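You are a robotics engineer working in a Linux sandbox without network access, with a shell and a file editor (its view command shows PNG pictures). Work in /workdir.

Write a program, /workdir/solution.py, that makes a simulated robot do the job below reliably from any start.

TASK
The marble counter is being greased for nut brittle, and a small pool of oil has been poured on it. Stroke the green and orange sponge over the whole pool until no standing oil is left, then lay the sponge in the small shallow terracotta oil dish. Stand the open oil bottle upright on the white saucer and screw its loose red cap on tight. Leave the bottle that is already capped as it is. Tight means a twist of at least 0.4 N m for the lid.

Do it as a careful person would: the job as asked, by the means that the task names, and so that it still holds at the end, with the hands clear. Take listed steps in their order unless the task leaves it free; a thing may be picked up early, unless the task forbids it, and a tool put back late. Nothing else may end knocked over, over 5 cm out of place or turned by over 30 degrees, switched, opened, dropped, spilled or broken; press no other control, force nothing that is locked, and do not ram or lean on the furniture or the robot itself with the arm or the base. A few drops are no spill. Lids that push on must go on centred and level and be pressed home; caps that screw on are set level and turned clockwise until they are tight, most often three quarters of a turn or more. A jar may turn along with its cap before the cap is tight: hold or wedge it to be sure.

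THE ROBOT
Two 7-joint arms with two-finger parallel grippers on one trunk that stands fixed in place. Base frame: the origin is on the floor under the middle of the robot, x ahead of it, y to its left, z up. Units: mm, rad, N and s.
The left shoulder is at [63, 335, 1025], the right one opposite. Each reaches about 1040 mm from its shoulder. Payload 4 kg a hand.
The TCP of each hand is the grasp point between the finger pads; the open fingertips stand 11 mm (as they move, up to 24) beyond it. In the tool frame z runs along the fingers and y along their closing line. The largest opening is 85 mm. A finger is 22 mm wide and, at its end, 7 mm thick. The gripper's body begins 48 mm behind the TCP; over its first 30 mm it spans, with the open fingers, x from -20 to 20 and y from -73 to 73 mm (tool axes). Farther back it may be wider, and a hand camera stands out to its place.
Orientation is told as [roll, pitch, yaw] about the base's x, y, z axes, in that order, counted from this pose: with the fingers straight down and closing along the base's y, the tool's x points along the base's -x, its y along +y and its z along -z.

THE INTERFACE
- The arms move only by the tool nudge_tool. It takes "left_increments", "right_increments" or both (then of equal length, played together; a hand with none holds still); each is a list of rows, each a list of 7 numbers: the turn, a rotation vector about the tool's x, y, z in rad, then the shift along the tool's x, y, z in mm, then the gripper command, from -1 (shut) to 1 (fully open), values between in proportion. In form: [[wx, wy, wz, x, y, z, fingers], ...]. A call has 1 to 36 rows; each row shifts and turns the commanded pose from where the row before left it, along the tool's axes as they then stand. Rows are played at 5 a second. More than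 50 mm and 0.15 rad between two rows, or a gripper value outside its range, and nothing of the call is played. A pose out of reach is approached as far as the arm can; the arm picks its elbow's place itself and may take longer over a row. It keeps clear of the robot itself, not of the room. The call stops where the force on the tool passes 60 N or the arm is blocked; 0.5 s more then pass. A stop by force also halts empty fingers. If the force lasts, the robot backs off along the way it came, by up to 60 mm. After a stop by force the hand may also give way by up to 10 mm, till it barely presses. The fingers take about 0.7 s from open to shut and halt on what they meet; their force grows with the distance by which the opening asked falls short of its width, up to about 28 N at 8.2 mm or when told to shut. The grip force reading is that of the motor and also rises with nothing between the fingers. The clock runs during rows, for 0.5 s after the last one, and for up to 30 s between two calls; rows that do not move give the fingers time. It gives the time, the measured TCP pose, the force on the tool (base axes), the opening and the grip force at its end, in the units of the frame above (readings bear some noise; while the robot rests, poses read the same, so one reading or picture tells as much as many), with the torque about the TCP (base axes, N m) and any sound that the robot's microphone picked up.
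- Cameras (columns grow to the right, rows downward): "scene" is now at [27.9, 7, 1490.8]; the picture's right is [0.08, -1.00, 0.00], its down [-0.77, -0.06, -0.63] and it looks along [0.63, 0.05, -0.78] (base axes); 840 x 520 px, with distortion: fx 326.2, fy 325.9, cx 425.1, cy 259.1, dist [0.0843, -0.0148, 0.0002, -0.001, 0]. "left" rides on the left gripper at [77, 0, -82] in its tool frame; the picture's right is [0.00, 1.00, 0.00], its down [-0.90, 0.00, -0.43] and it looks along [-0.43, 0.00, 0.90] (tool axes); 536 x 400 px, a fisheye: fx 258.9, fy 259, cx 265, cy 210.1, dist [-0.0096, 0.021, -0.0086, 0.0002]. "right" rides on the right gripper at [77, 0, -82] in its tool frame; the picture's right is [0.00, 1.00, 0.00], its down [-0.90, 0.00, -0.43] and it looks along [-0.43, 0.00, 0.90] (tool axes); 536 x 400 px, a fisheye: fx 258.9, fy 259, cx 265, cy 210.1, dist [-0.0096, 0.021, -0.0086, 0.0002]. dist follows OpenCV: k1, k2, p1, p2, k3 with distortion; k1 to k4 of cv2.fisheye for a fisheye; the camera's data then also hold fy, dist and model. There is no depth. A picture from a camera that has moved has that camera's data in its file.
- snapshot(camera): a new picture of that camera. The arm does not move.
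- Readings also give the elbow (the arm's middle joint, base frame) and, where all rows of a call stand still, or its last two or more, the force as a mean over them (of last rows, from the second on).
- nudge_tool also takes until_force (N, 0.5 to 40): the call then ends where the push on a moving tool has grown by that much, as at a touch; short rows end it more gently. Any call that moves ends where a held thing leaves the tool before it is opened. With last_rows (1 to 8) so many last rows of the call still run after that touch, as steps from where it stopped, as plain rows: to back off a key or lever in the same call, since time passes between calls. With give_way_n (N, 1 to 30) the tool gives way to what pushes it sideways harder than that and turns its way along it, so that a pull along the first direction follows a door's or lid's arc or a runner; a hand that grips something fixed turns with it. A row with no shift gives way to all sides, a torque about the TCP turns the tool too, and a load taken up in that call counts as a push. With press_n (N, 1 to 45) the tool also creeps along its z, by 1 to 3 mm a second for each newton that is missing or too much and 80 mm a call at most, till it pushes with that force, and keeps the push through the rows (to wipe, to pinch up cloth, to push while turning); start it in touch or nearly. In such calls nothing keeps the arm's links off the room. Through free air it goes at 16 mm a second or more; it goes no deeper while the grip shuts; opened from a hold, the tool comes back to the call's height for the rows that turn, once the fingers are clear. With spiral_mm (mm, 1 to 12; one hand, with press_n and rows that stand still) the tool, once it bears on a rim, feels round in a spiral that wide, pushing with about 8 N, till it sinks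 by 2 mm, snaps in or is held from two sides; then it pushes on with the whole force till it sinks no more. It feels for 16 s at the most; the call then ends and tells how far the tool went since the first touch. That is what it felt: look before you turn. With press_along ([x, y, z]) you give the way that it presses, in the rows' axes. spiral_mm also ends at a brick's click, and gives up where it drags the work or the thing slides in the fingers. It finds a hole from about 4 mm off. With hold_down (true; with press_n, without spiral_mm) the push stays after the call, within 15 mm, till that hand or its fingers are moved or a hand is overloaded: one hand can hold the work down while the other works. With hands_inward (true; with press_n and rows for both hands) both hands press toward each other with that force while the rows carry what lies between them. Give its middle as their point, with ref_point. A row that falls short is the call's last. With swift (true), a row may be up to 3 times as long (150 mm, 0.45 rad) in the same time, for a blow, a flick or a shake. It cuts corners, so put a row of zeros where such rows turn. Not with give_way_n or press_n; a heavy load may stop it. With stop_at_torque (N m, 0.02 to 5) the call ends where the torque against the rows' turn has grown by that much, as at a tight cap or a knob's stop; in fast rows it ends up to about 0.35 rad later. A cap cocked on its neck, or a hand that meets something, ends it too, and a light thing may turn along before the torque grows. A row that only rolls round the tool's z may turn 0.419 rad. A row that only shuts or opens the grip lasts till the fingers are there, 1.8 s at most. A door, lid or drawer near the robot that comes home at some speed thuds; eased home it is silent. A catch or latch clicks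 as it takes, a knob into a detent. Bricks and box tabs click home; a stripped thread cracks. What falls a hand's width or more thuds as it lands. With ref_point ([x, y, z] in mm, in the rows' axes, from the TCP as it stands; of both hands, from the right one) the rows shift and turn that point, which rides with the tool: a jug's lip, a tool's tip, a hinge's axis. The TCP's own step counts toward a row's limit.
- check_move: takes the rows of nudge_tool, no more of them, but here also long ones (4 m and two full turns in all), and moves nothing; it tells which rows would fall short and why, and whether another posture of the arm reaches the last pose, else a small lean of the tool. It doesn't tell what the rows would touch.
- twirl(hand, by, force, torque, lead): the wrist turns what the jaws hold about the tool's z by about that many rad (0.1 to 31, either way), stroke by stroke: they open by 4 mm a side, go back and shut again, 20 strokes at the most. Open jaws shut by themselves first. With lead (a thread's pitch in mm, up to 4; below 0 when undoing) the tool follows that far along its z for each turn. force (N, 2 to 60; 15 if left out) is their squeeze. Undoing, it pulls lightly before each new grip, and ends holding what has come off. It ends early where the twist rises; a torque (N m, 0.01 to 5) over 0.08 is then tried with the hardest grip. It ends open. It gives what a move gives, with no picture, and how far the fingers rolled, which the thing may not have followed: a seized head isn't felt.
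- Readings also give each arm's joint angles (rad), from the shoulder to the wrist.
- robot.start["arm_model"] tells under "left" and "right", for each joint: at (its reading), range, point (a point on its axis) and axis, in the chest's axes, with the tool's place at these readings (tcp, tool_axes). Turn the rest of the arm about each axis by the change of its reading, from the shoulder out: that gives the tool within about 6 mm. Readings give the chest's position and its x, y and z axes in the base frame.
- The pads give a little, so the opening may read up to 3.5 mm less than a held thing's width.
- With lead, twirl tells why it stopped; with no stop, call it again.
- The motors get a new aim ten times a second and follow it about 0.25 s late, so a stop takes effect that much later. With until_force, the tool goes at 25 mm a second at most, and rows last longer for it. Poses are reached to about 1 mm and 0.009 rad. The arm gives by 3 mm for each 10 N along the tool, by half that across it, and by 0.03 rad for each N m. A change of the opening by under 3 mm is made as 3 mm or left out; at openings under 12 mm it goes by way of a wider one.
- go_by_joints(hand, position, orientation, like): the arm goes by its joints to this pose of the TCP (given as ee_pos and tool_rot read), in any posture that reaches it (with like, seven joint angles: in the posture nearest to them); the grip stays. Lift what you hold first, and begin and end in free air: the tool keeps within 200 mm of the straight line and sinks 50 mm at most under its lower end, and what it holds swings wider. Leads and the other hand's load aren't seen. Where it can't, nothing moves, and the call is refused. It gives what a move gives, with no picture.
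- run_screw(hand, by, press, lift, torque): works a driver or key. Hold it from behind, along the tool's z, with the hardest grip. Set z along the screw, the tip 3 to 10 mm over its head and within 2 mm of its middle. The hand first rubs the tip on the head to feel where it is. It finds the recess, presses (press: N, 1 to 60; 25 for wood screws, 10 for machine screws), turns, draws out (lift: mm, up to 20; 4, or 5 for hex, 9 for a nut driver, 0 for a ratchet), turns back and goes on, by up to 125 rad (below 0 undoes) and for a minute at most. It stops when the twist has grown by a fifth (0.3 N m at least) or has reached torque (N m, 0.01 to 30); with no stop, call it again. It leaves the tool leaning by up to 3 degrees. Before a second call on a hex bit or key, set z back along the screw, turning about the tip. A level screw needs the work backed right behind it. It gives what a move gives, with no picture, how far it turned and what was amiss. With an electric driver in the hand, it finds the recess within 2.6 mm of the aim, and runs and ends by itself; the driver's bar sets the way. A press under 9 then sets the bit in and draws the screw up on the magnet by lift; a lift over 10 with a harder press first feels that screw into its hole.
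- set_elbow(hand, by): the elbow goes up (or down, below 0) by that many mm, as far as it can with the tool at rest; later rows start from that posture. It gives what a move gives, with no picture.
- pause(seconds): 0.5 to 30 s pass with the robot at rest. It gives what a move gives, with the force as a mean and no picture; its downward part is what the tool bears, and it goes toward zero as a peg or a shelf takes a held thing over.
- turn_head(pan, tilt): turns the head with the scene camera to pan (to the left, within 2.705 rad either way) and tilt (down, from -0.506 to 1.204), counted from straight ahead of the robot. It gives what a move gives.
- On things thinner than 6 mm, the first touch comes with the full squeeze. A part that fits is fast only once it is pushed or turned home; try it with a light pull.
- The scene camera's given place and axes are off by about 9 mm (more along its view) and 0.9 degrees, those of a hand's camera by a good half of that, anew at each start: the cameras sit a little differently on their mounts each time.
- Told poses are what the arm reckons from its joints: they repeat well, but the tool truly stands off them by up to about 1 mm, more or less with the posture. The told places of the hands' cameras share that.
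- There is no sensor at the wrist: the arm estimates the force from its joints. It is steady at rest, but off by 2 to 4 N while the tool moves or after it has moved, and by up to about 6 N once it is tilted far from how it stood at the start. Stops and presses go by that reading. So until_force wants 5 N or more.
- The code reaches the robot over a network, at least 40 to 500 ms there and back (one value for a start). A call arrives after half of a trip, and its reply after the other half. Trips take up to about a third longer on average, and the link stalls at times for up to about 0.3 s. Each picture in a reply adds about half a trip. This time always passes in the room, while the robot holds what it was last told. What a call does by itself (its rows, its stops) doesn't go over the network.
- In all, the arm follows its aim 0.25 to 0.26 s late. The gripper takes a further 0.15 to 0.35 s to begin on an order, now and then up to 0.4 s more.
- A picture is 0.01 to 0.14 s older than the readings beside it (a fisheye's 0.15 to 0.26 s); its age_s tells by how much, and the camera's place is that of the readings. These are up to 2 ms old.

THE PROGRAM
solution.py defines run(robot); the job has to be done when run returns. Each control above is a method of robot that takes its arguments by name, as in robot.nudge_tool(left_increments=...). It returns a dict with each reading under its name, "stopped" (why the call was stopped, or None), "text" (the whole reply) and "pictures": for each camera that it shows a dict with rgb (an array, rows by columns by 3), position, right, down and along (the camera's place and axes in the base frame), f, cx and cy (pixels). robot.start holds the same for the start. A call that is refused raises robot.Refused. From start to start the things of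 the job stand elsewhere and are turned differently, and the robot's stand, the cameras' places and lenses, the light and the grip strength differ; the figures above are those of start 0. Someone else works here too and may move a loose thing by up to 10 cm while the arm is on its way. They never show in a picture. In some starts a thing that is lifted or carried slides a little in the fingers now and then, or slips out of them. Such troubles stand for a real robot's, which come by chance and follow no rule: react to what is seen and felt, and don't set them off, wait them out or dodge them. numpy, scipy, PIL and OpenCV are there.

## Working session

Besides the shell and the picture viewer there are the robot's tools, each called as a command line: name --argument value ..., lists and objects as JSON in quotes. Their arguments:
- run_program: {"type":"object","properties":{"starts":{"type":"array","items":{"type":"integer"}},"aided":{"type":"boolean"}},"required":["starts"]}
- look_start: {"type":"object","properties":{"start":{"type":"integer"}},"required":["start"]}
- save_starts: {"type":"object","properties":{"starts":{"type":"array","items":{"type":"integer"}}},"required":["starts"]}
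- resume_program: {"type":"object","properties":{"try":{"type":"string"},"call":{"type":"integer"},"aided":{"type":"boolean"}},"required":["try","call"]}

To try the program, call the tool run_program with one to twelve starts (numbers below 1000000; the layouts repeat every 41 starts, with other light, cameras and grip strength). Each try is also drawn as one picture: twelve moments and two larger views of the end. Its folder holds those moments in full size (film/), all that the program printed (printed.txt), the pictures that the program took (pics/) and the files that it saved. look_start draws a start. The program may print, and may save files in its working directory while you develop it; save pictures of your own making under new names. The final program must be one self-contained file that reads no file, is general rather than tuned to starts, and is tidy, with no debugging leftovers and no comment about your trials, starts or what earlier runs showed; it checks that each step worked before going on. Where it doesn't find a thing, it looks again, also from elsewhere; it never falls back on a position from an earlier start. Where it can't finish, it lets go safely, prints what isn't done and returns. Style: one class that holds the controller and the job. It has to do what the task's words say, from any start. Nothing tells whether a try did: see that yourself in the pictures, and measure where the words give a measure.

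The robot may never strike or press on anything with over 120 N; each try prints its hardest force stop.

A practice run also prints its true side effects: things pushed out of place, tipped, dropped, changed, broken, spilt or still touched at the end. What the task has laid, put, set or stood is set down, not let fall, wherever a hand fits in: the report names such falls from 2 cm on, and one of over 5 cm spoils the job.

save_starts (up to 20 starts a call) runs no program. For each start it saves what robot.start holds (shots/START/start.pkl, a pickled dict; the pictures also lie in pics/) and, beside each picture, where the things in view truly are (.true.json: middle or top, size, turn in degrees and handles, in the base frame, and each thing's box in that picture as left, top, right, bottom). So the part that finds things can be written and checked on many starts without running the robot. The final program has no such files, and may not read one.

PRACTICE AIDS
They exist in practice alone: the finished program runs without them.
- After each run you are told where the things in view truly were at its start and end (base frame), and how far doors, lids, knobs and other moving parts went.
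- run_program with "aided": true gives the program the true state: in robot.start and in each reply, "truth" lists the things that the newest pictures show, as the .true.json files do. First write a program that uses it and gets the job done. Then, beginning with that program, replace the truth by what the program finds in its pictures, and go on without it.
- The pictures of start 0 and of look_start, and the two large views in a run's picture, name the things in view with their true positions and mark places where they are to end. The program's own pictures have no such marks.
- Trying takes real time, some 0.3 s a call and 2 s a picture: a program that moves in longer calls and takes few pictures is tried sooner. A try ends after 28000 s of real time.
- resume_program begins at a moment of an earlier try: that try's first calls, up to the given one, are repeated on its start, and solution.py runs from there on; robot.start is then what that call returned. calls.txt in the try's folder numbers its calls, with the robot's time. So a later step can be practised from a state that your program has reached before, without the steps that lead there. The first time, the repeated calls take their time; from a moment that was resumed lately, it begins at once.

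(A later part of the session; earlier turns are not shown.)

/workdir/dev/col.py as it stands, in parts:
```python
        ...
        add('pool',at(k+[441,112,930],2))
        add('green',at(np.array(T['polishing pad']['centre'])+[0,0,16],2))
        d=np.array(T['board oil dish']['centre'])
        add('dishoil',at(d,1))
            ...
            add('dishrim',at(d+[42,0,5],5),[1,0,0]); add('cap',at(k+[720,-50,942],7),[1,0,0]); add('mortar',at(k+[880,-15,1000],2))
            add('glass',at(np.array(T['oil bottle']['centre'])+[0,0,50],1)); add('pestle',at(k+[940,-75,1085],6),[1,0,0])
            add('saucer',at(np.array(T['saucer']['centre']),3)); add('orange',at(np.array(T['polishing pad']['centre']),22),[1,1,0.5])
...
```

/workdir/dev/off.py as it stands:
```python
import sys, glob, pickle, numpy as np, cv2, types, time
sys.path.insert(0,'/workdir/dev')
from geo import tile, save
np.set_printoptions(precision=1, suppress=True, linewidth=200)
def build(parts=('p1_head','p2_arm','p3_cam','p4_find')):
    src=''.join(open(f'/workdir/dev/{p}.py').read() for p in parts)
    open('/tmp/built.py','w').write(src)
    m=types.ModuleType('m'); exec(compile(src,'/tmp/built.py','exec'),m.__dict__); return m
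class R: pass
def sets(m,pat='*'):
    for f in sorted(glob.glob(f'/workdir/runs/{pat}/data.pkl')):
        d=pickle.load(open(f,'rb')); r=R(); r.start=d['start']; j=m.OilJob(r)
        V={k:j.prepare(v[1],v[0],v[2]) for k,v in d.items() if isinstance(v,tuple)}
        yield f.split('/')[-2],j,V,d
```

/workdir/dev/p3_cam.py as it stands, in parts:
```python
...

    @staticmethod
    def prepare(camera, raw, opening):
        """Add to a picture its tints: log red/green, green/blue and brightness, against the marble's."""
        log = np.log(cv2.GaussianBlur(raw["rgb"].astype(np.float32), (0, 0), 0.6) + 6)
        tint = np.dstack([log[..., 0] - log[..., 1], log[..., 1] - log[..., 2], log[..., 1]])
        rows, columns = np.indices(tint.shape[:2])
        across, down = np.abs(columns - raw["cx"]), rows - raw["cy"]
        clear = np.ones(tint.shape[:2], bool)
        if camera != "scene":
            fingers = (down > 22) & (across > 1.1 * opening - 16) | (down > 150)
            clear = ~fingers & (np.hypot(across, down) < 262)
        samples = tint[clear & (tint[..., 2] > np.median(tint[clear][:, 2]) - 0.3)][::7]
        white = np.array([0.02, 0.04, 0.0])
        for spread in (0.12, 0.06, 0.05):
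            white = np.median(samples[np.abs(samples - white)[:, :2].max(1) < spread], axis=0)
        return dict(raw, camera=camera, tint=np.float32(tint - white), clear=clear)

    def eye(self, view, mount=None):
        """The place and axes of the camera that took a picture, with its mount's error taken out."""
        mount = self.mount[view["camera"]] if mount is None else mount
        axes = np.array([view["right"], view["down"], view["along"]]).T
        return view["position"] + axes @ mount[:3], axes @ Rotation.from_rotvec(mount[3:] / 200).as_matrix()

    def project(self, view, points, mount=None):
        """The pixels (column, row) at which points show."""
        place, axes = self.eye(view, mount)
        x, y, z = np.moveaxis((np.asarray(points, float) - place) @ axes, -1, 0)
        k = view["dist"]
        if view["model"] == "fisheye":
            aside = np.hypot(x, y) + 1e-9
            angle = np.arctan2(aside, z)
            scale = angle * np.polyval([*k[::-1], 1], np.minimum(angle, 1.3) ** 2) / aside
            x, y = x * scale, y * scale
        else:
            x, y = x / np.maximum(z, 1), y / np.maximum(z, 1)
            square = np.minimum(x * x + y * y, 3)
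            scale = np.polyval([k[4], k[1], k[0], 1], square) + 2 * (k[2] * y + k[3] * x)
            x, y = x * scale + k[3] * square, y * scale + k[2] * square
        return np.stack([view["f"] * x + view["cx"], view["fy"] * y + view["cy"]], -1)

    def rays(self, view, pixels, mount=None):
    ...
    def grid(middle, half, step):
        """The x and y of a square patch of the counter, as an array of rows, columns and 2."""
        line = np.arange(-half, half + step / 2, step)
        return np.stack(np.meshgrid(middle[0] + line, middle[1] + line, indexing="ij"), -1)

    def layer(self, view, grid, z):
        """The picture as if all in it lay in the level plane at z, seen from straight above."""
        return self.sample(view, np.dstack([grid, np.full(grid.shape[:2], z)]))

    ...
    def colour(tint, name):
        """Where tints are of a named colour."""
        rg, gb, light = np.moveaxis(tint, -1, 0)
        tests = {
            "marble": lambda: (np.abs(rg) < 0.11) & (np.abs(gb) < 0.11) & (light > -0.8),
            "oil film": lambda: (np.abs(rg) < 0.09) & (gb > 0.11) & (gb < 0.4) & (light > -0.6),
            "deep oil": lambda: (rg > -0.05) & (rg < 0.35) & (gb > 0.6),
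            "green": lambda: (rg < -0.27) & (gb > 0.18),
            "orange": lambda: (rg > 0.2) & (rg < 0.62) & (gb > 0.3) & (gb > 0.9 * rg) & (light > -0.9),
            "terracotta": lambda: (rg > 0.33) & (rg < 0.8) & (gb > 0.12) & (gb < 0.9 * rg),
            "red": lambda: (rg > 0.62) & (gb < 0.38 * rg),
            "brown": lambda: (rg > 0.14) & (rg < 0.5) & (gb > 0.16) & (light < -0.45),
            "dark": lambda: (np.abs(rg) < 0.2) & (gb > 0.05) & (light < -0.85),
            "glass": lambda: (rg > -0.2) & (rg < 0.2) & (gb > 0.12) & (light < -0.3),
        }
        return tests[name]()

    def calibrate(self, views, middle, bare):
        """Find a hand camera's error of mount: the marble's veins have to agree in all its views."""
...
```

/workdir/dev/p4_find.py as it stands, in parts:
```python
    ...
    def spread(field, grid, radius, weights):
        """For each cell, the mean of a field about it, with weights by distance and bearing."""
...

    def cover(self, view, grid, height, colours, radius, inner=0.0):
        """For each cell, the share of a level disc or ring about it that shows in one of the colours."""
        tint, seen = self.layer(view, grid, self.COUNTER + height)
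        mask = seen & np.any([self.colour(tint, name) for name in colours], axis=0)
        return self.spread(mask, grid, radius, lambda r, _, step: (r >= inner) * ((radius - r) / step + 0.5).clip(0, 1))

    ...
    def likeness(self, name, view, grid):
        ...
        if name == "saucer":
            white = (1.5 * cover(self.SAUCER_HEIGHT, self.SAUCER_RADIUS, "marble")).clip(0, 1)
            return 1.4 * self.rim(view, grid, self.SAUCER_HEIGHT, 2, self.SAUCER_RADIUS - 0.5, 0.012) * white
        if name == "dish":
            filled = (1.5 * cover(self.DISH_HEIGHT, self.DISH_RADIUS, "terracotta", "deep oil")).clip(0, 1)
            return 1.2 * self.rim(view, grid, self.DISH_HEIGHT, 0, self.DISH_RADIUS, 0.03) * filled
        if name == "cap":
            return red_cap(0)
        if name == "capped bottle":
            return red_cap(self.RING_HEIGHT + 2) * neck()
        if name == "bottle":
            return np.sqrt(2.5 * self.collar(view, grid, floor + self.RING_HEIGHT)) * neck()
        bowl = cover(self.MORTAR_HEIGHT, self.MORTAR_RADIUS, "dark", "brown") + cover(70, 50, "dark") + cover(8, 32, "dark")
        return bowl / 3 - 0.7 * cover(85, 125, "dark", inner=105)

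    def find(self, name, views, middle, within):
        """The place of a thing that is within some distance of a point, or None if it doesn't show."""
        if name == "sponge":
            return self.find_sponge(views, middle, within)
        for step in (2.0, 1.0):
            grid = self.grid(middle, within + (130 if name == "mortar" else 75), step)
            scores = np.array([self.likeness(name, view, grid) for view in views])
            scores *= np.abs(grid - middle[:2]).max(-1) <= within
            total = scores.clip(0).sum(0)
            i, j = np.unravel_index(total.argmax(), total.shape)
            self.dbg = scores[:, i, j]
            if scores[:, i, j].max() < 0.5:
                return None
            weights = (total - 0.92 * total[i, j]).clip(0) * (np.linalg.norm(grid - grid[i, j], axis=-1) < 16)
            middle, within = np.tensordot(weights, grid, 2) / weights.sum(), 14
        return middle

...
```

View /tmp/a.png

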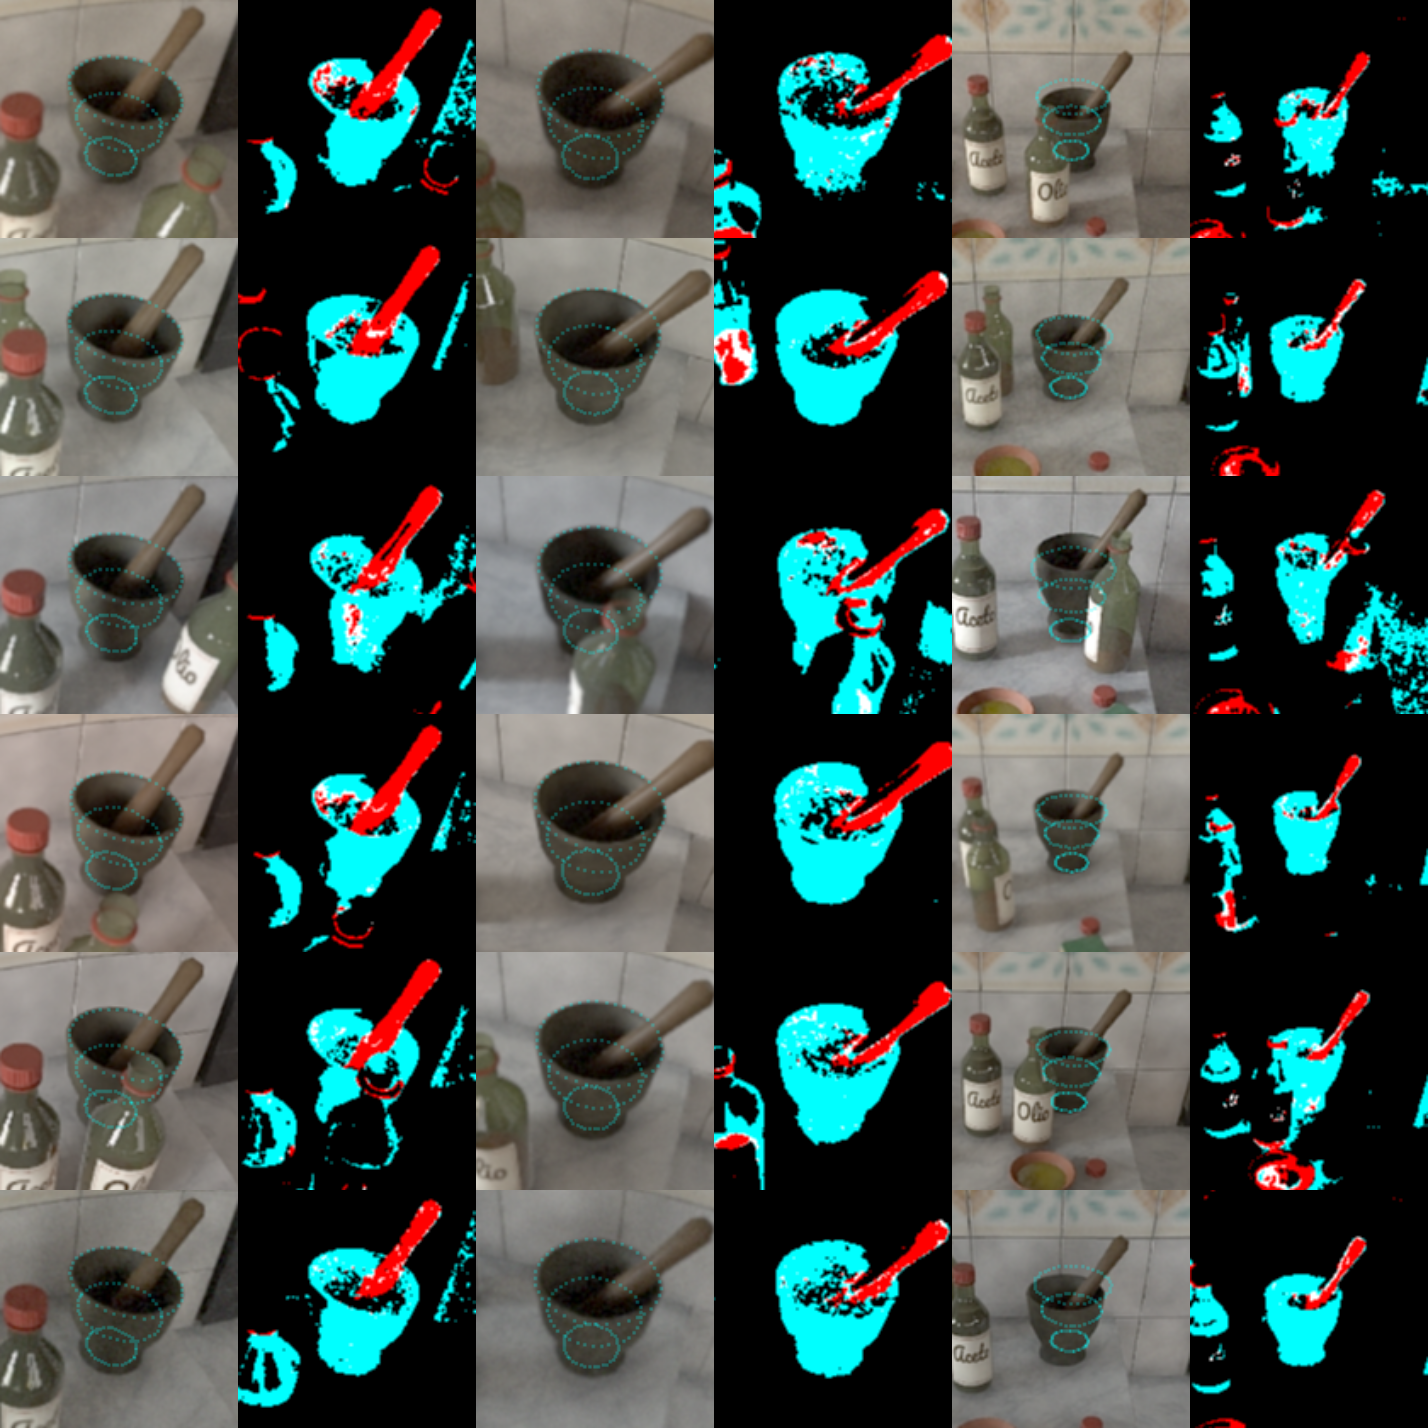

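```bash
cd /workdir/dev; python3 - <<'E'
s=open('p4_find.py').read()
a=s.index("    def cover(self, view"); b=s.index("    def find(self, name")
new='''    @staticmethod
    def facing(view, grid):
        """The bearing from a patch of the counter toward a camera."""
        return np.arctan2(*(view["position"][:2] - grid.mean((0, 1)))[::-1])

    def cover(self, view, grid, z, colours, radius, inner=0.0, flanks=False):
        """For each cell, the share of a level disc or ring about it that shows in one of the colours."""
        tint, seen = self.layer(view, grid, z)
        mask = seen & np.any([self.colour(tint, name) for name in colours], axis=0)
        toward, widest = self.facing(view, grid), 0.5 if flanks else 2

        def weights(r, bearing, step):
            return ((radius - r) / step + 0.5).clip(0, 1) * (r >= inner) * (np.abs(np.cos(bearing - toward)) < widest)

        return self.spread(mask, grid, radius, weights)

    def rim(self, view, grid, z, channel, radius, contrast):
        """For each cell, the share of a level circle about it along which an edge runs in one tint."""
        tint, seen = self.layer(view, grid, z)
        step = grid[1, 0, 0] - grid[0, 0, 0]
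        along_x, along_y = np.gradient(cv2.GaussianBlur(tint[..., channel], (0, 0), 1.2 / step), step)
        edges = seen * (along_x + 1j * along_y) ** 2 / (along_x**2 + along_y**2 + contrast**2)
        parts = [self.spread(field, grid, radius + 4, lambda r, a, _: wave(2 * a) * np.exp(-((r - radius) / 1.8) ** 2))
                 for field, wave in ((edges.real, np.cos), (edges.imag, np.sin))]
        return (sum(parts) * 2 / np.pi).clip(0)

    def collar(self, view, grid, z):
        """For each cell, how clearly a thin red ring about it shows on the side that faces the camera."""
        tint, seen = self.layer(view, grid, z)
        red = (tint[..., 0] - 0.6 * (tint[..., 1] - 0.25).clip(0)).clip(-0.05, 1) * seen
        sides = []
        for middle in self.facing(view, grid) + np.array([-1.1, 0, 1.1]):
            inside, on, outside = (
                self.spread(red, grid, radius + 4,
                            lambda r, a, _: (np.cos(a - middle) > 0.8) * np.exp(-((r - radius) / 1.6) ** 2))
                for radius in self.RING_RADIUS + np.array([-7, 0, 7]))
            sides.append((on - np.maximum(inside, outside)).clip(0))
        return np.sqrt(sides).mean(0)

    def likeness(self, name, view, grid):
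        """For each cell, how well the picture fits the thing standing there: about 1 for a clear fit."""
        floor = self.floor.get(name, self.COUNTER)

        def cover(height, radius, *colours, gain=1.0, **shape):
            return (gain * self.cover(view, grid, floor + height, colours, radius, **shape)).clip(0, 1)

        def rim(height, radius, channel, contrast):
            return self.rim(view, grid, floor + height, channel, radius, contrast)

        def red_cap(base):
            ends = cover(base, self.CAP_RADIUS, "red") + cover(base + self.CAP_HEIGHT, self.CAP_RADIUS, "red")
            return ends / 2 - cover(base + self.CAP_HEIGHT / 2, 28, "red", gain=2, inner=20, flanks=True)

        def neck():
            return cover(self.RING_HEIGHT - 24, 10, "glass", gain=1.3) * cover(140, 20, "glass", gain=1.5)

        if name == "pool":
            return (cover(0, 24, "oil film") * cover(0, 62, "marble", gain=1.2, inner=46)) ** 2
        if name == "saucer":
            outer = rim(self.SAUCER_HEIGHT, self.SAUCER_RADIUS - 0.5, 2, 0.008)
            well = rim(14, 49, 2, 0.005) + rim(self.SAUCER_FLOOR, 37, 2, 0.005)
            return 1.3 * np.sqrt(outer * well) * cover(self.SAUCER_HEIGHT, self.SAUCER_RADIUS, "marble", gain=1.6)
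        if name == "dish":
            filled = cover(self.DISH_HEIGHT, self.DISH_RADIUS, "terracotta", "deep oil", gain=1.5)
            return 1.3 * rim(self.DISH_HEIGHT, self.DISH_RADIUS, 0, 0.02) * filled
        if name == "cap":
            return red_cap(0)
        if name == "capped bottle":
            return red_cap(self.RING_HEIGHT + 2) * neck()
        if name == "bottle":
            mouth = cover(self.RING_HEIGHT + 6, 9, "glass", "dark", gain=1.4)
            return 1.8 * self.collar(view, grid, floor + self.RING_HEIGHT) * neck() * mouth
        bowl = cover(self.MORTAR_HEIGHT, self.MORTAR_RADIUS, "dark", "brown") * cover(60, 45, "dark", "glass")
        alone = 1 - cover(85, 110, "dark", inner=80, flanks=True)
        return 1.6 * np.sqrt(rim(self.MORTAR_HEIGHT, self.MORTAR_RADIUS, 2, 0.03)) * bowl * alone

'''
open('p4_find.py','w').write(s[:a]+new+s[b:])
s=open('p3_cam.py').read()
s=s.replace('(rg > 0.62) & (gb < 0.38 * rg)','(rg > 0.48) & (gb < 0.38 * rg)').replace('(np.abs(rg) < 0.2) & (gb > 0.05) & (light < -0.85)','(np.abs(rg) < 0.25) & (light < -0.85) | (light < -1.5)')
open('p3_cam.py','w').write(s)
E
cat > ev.py <<'E'
import sys; sys.path.insert(0,'/workdir/dev')
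from off import *
from multiprocessing import Pool
N={'pool':None,'sponge':'polishing pad','dish':'board oil dish','saucer':'saucer','cap':'lid','bottle':'oil bottle','capped bottle':'vinegar bottle','mortar':'stone mortar'}
def f(j,name,views,mid,w,tr):
    t=time.time(); p=j.find(name,views,np.array(mid,float),w)
    return ('None' if p is None else '%5.1f,%5.1f'%tuple(p[:2]-tr))+'('+' '.join('%.2f'%x for x in j.dbg)+')'
m=build(); want=sys.argv[1:] or list(N)
def one(pat):
  cv2.setNumThreads(1)
  for n,j,V,d in sets(m,pat):
    T=d['truth']; P=d['P']; O={}; F={}
    S=np.array(T['saucer']['centre'])[:2]
    tr={k:(P+[7,-1] if v is None else np.array(T[v]['centre'][:2])) for k,v in N.items()}
    pre={k:f(j,k,[V['leftfar'],V['rightfar']],[780,0],300,tr[k]) for k in('bottle','capped bottle','mortar')}
    bare=lambda g:(np.linalg.norm(g-S,axis=-1)>90)&(g[...,1]<P[1]+85)&(g[...,0]>P[0]-90)&(g[...,1]>P[1]-205)
    for h in('left','right'): j.calibrate([V[f'{h}{k}'] for k in range(4)],P+[45,-15],bare)
    for k in want:
        far=k in pre
        out=[f(j,k,[V['scene']],[780,0] if far else [560,0],300 if far else 350,tr[k])]
        if far: out+=[pre[k]]+[f(j,k,[V[v] for v in vs],[780,0],300,tr[k]) for vs in(['leftfar'],['rightfar'],['leftfar','rightfar'])]
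        else: out+=[f(j,k,[V[f'{h}{q}'] for q in range(4)],tr[k],60,tr[k]) for h in('left','right')]
        O[k]='%-3s'%n[9:]+' | '.join(out)
        if k=='sponge': continue
        g=j.grid([650,0],470,2.0)
        for v in ('scene','leftfar','rightfar','left0','right0','right2'):
            s=j.likeness(k,V[v],g)*(np.linalg.norm(g-tr[k],axis=-1)>(90 if v=='scene' else 60))
            i=np.unravel_index(s.argmax(),s.shape); F.setdefault(k,[]).append((round(float(s.max()),2),n[9:],v,g[i].astype(int).tolist()))
    return O,F
R=Pool(6).map(one,[f.split('/')[-2] for f in sorted(glob.glob('/workdir/runs/012*/data.pkl'))])
for k in want:
    print(k,sorted(sum([r[1].get(k,[]) for r in R],[]))[::-1][:4])
    for r in R: print('  ',r[0][k])
E
nproc; time python3 ev.py saucer dish cap bottle "capped bottle" mortar
```

```text
2
saucer [(0.78, '17', 'left0', [626, 344]), (0.75, '17', 'right0', [620, 346]), (0.75, '1', 'right0', [404, 300]), (0.73, '1', 'left0', [520, 300])]
   0   -7.4,  2.0(1.28) |   1.6, -1.7(0.94 1.31 0.98 0.62) |   1.4, -0.7(0.28 1.21 1.33 0.04)
   1    8.1, -0.2(1.16) |   2.1, -0.6(0.59 1.20 1.13 0.28) |   1.2,  0.4(0.30 1.06 1.29 0.10)
   17  24.8, -4.2(1.29) |  -0.3, -0.7(1.30 0.86 0.23 1.25) |   3.1, -0.6(0.80 1.25 1.38 0.31)
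   6   -2.6,  2.3(1.25) |   1.2, -1.1(0.94 1.31 1.03 0.70) |   2.1, -0.1(0.30 1.23 1.31 0.00)
   8    3.5,  7.9(1.23) |   3.2, -1.0(0.67 1.31 1.22 0.33) |   4.2, -2.4(0.25 1.15 1.33 0.03)
   9  -16.1, 11.0(1.26) |   1.9,  1.1(0.93 1.06 0.66 0.76) |   0.9,  2.3(0.25 1.11 1.13 0.00)
dish [(0.23, '1', 'leftfar', [914, -50]), (0.18, '9', 'rightfar', [952, 262]), (0.18, '1', 'rightfar', [886, 206]), (0.17, '8', 'leftfar', [1012, -46])]
   0  -18.2, -7.7(0.95) |  -1.9, -0.3(1.08 0.97 0.73 0.18) |  -3.3, -1.0(1.08 1.10 1.08 0.02)
   1   -2.6,  2.3(0.99) |  -2.1,  0.6(1.10 1.15 0.73 0.00) |  -3.5,  0.2(1.14 1.13 1.11 0.01)
   17  33.9, -5.0(0.95) |  -0.8, -2.1(1.13 1.14 1.14 0.06) |  -0.6,  1.5(1.09 1.14 1.15 0.19)
   6   -1.4,  4.9(0.91) |  -0.7, -1.5(1.14 0.91 1.13 1.12) |   0.1, -0.3(1.14 1.16 1.13 0.79)
   8    3.6,  5.9(0.86) |   0.3,  1.5(1.08 1.17 1.09 0.00) |  -0.1,  1.5(1.10 0.92 0.28 0.06)
   9  -23.4, 10.0(1.06) |  -2.5,  0.7(1.12 1.13 1.06 0.04) |  -2.1, -0.3(1.08 1.14 1.10 0.04)
cap [(0.86, '1', 'scene', [1076, 68]), (0.5, '9', 'scene', [1076, 140]), (0.4, '8', 'rightfar', [1004, 172]), (0.38, '9', 'rightfar', [1012, 302])]
   0  -15.3, -1.4(0.83) |   1.5,  1.8(0.89 0.12 0.93 0.00) |   0.4,  1.5(0.88 0.00 0.00 0.00)
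   1    8.1,  4.1(0.81) |   0.8,  1.4(0.87 0.00 0.91 0.00) |  -1.1,  1.2(0.89 0.00 0.00 0.00)
   17  33.9, -5.4(0.87) |  -0.7, -0.7(0.89 0.13 0.96 0.00) |   3.2,  2.8(0.88 0.00 0.00 0.00)
   6    8.3,  5.5(0.78) |  -0.9,  0.9(0.84 0.29 0.91 0.00) |   1.2,  1.0(0.86 0.00 0.00 0.00)
   8    7.2,  7.2(0.88) |   2.7,  2.1(0.91 0.07 0.95 0.00) |   3.5,  2.1(0.89 0.02 0.00 0.00)
   9  -20.1, 12.8(0.85) |  -0.8,  3.0(0.87 0.17 0.91 0.00) |  -1.9,  0.8(0.83 0.00 0.00 0.00)
bottle [(0.54, '9', 'leftfar', [796, 12]), (0.51, '9', 'rightfar', [784, -72]), (0.51, '1', 'scene', [694, -100]), (0.45, '17', 'scene', [194, -68])]
   0  -19.6, -5.8(0.69) |  -0.6, -5.6(1.27 0.18) |   1.2, -1.4(1.27) |  -0.6, -1.1(0.79) |   0.5, -1.3(1.24 0.76)
   1   -2.0,  9.5(0.53) |   9.4, -4.7(1.01 0.00) |   1.9,  0.5(0.97) |  -1.9,  0.3(0.87) |   0.4,  0.3(0.93 0.73)
   17  43.1, -8.8(0.67) |  -1.6, -4.8(1.04 0.10) |  -0.1, -0.4(1.10) |   0.1,  1.4(0.93) |   0.0,  0.3(1.09 0.89)
   6   14.6, 10.2(0.66) |   5.9,  5.9(0.00 1.25) |  -0.1, -1.1(0.98) |   1.8,  1.4(1.20) |   1.1,  0.2(0.85 1.15)
   8   14.8,  2.5(0.66) |   6.1, -6.9(1.29 0.13) |   2.5, -0.1(1.32) |  -0.7, -0.9(1.11) |   0.9, -0.8(1.19 0.99)
   9  -25.7,  8.7(0.54) |   4.3, -8.7(0.99 0.00) |  -1.1,  0.7(0.98) |   3.3, -0.4(0.61) |   0.9,  0.3(0.75 0.53)
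capped bottle [(0.15, '17', 'rightfar', [798, -102]), (0.14, '8', 'leftfar', [796, -34]), (0.11, '6', 'leftfar', [732, 116]), (0.11, '17', 'leftfar', [814, -84])]
   0  -27.6, -9.2(0.71) |  -1.4, -2.2(0.94 0.78) |  -0.8,  1.1(0.95) |  -1.7, -1.1(0.84) |  -0.9,  0.6(0.95 0.83)
   1   -5.2,  9.5(0.78) |  -4.4, -3.4(0.66 0.73) |  -0.6,  0.4(0.95) |  -2.3, -0.2(0.91) |  -1.2,  0.4(0.95 0.90)
   17  51.3, -3.3(0.90) |  -1.7, -2.4(0.95 0.70) |   0.2,  0.6(0.96) |  -2.4,  1.7(0.85) |  -1.3,  1.3(0.96 0.82)
   6   16.9, 11.7(0.74) |   1.1, -1.0(0.91 0.67) |  -1.1, -0.5(0.96) |   1.6,  2.1(0.87) |  -0.6, -0.1(0.95 0.86)
   8   17.7,  6.0(0.82) |   3.1, -1.0(0.92 0.71) |   0.2,  1.8(0.97) |  -1.7, -0.1(0.84) |  -0.2,  1.4(0.98 0.82)
   9  -21.6, 10.3(0.81) |  -5.6, -2.4(0.75 0.53) |  -1.9,  0.9(0.97) |   5.2,  1.9(0.68) |  -0.1,  0.1(0.96 0.62)
mortar [(0.59, '0', 'leftfar', [902, -208]), (0.5, '17', 'scene', [1058, -398]), (0.49, '0', 'scene', [834, -14]), (0.48, '1', 'scene', [870, -400])]
   0  -33.4, -4.3(1.03) |  -2.6, -5.4(0.85 0.79) |   2.0, -1.1(0.87) |  -3.7, -1.5(1.11) |  -0.7, -1.0(0.83 1.10)
   1    6.9,  6.6(1.03) |   6.0, -5.1(0.91 0.43) |   5.0, -2.3(1.06) |   0.9, -1.7(0.82) |   2.9, -1.5(1.03 0.80)
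   17  51.0, -8.5(1.04) |  -2.9, -4.6(0.90 0.53) |  -0.4, -2.6(0.90) |   0.5,  0.8(0.86) |  -0.7, -1.0(0.89 0.84)
   6   20.8,  5.4(1.20) |  13.8, -1.3(0.56 1.13) |   1.1, -2.3(0.95) |   0.2, -0.1(1.12) |   0.4, -0.9(0.94 1.12)
   8   17.7,  2.9(1.14) |  10.6,  2.7(0.38 1.08) |   5.1, -1.7(0.83) |  -1.7, -1.7(1.11) |   3.5, -1.3(0.82 1.04)
   9  -26.5, 12.7(1.05) |   0.8,  4.5(0.45 1.06) |   2.4, -1.0(1.06) |   1.5, -1.3(1.09) |   2.1, -1.1(1.06 1.08)
real	0m32.058s
user	0m57.602s
sys	0m4.433s
```

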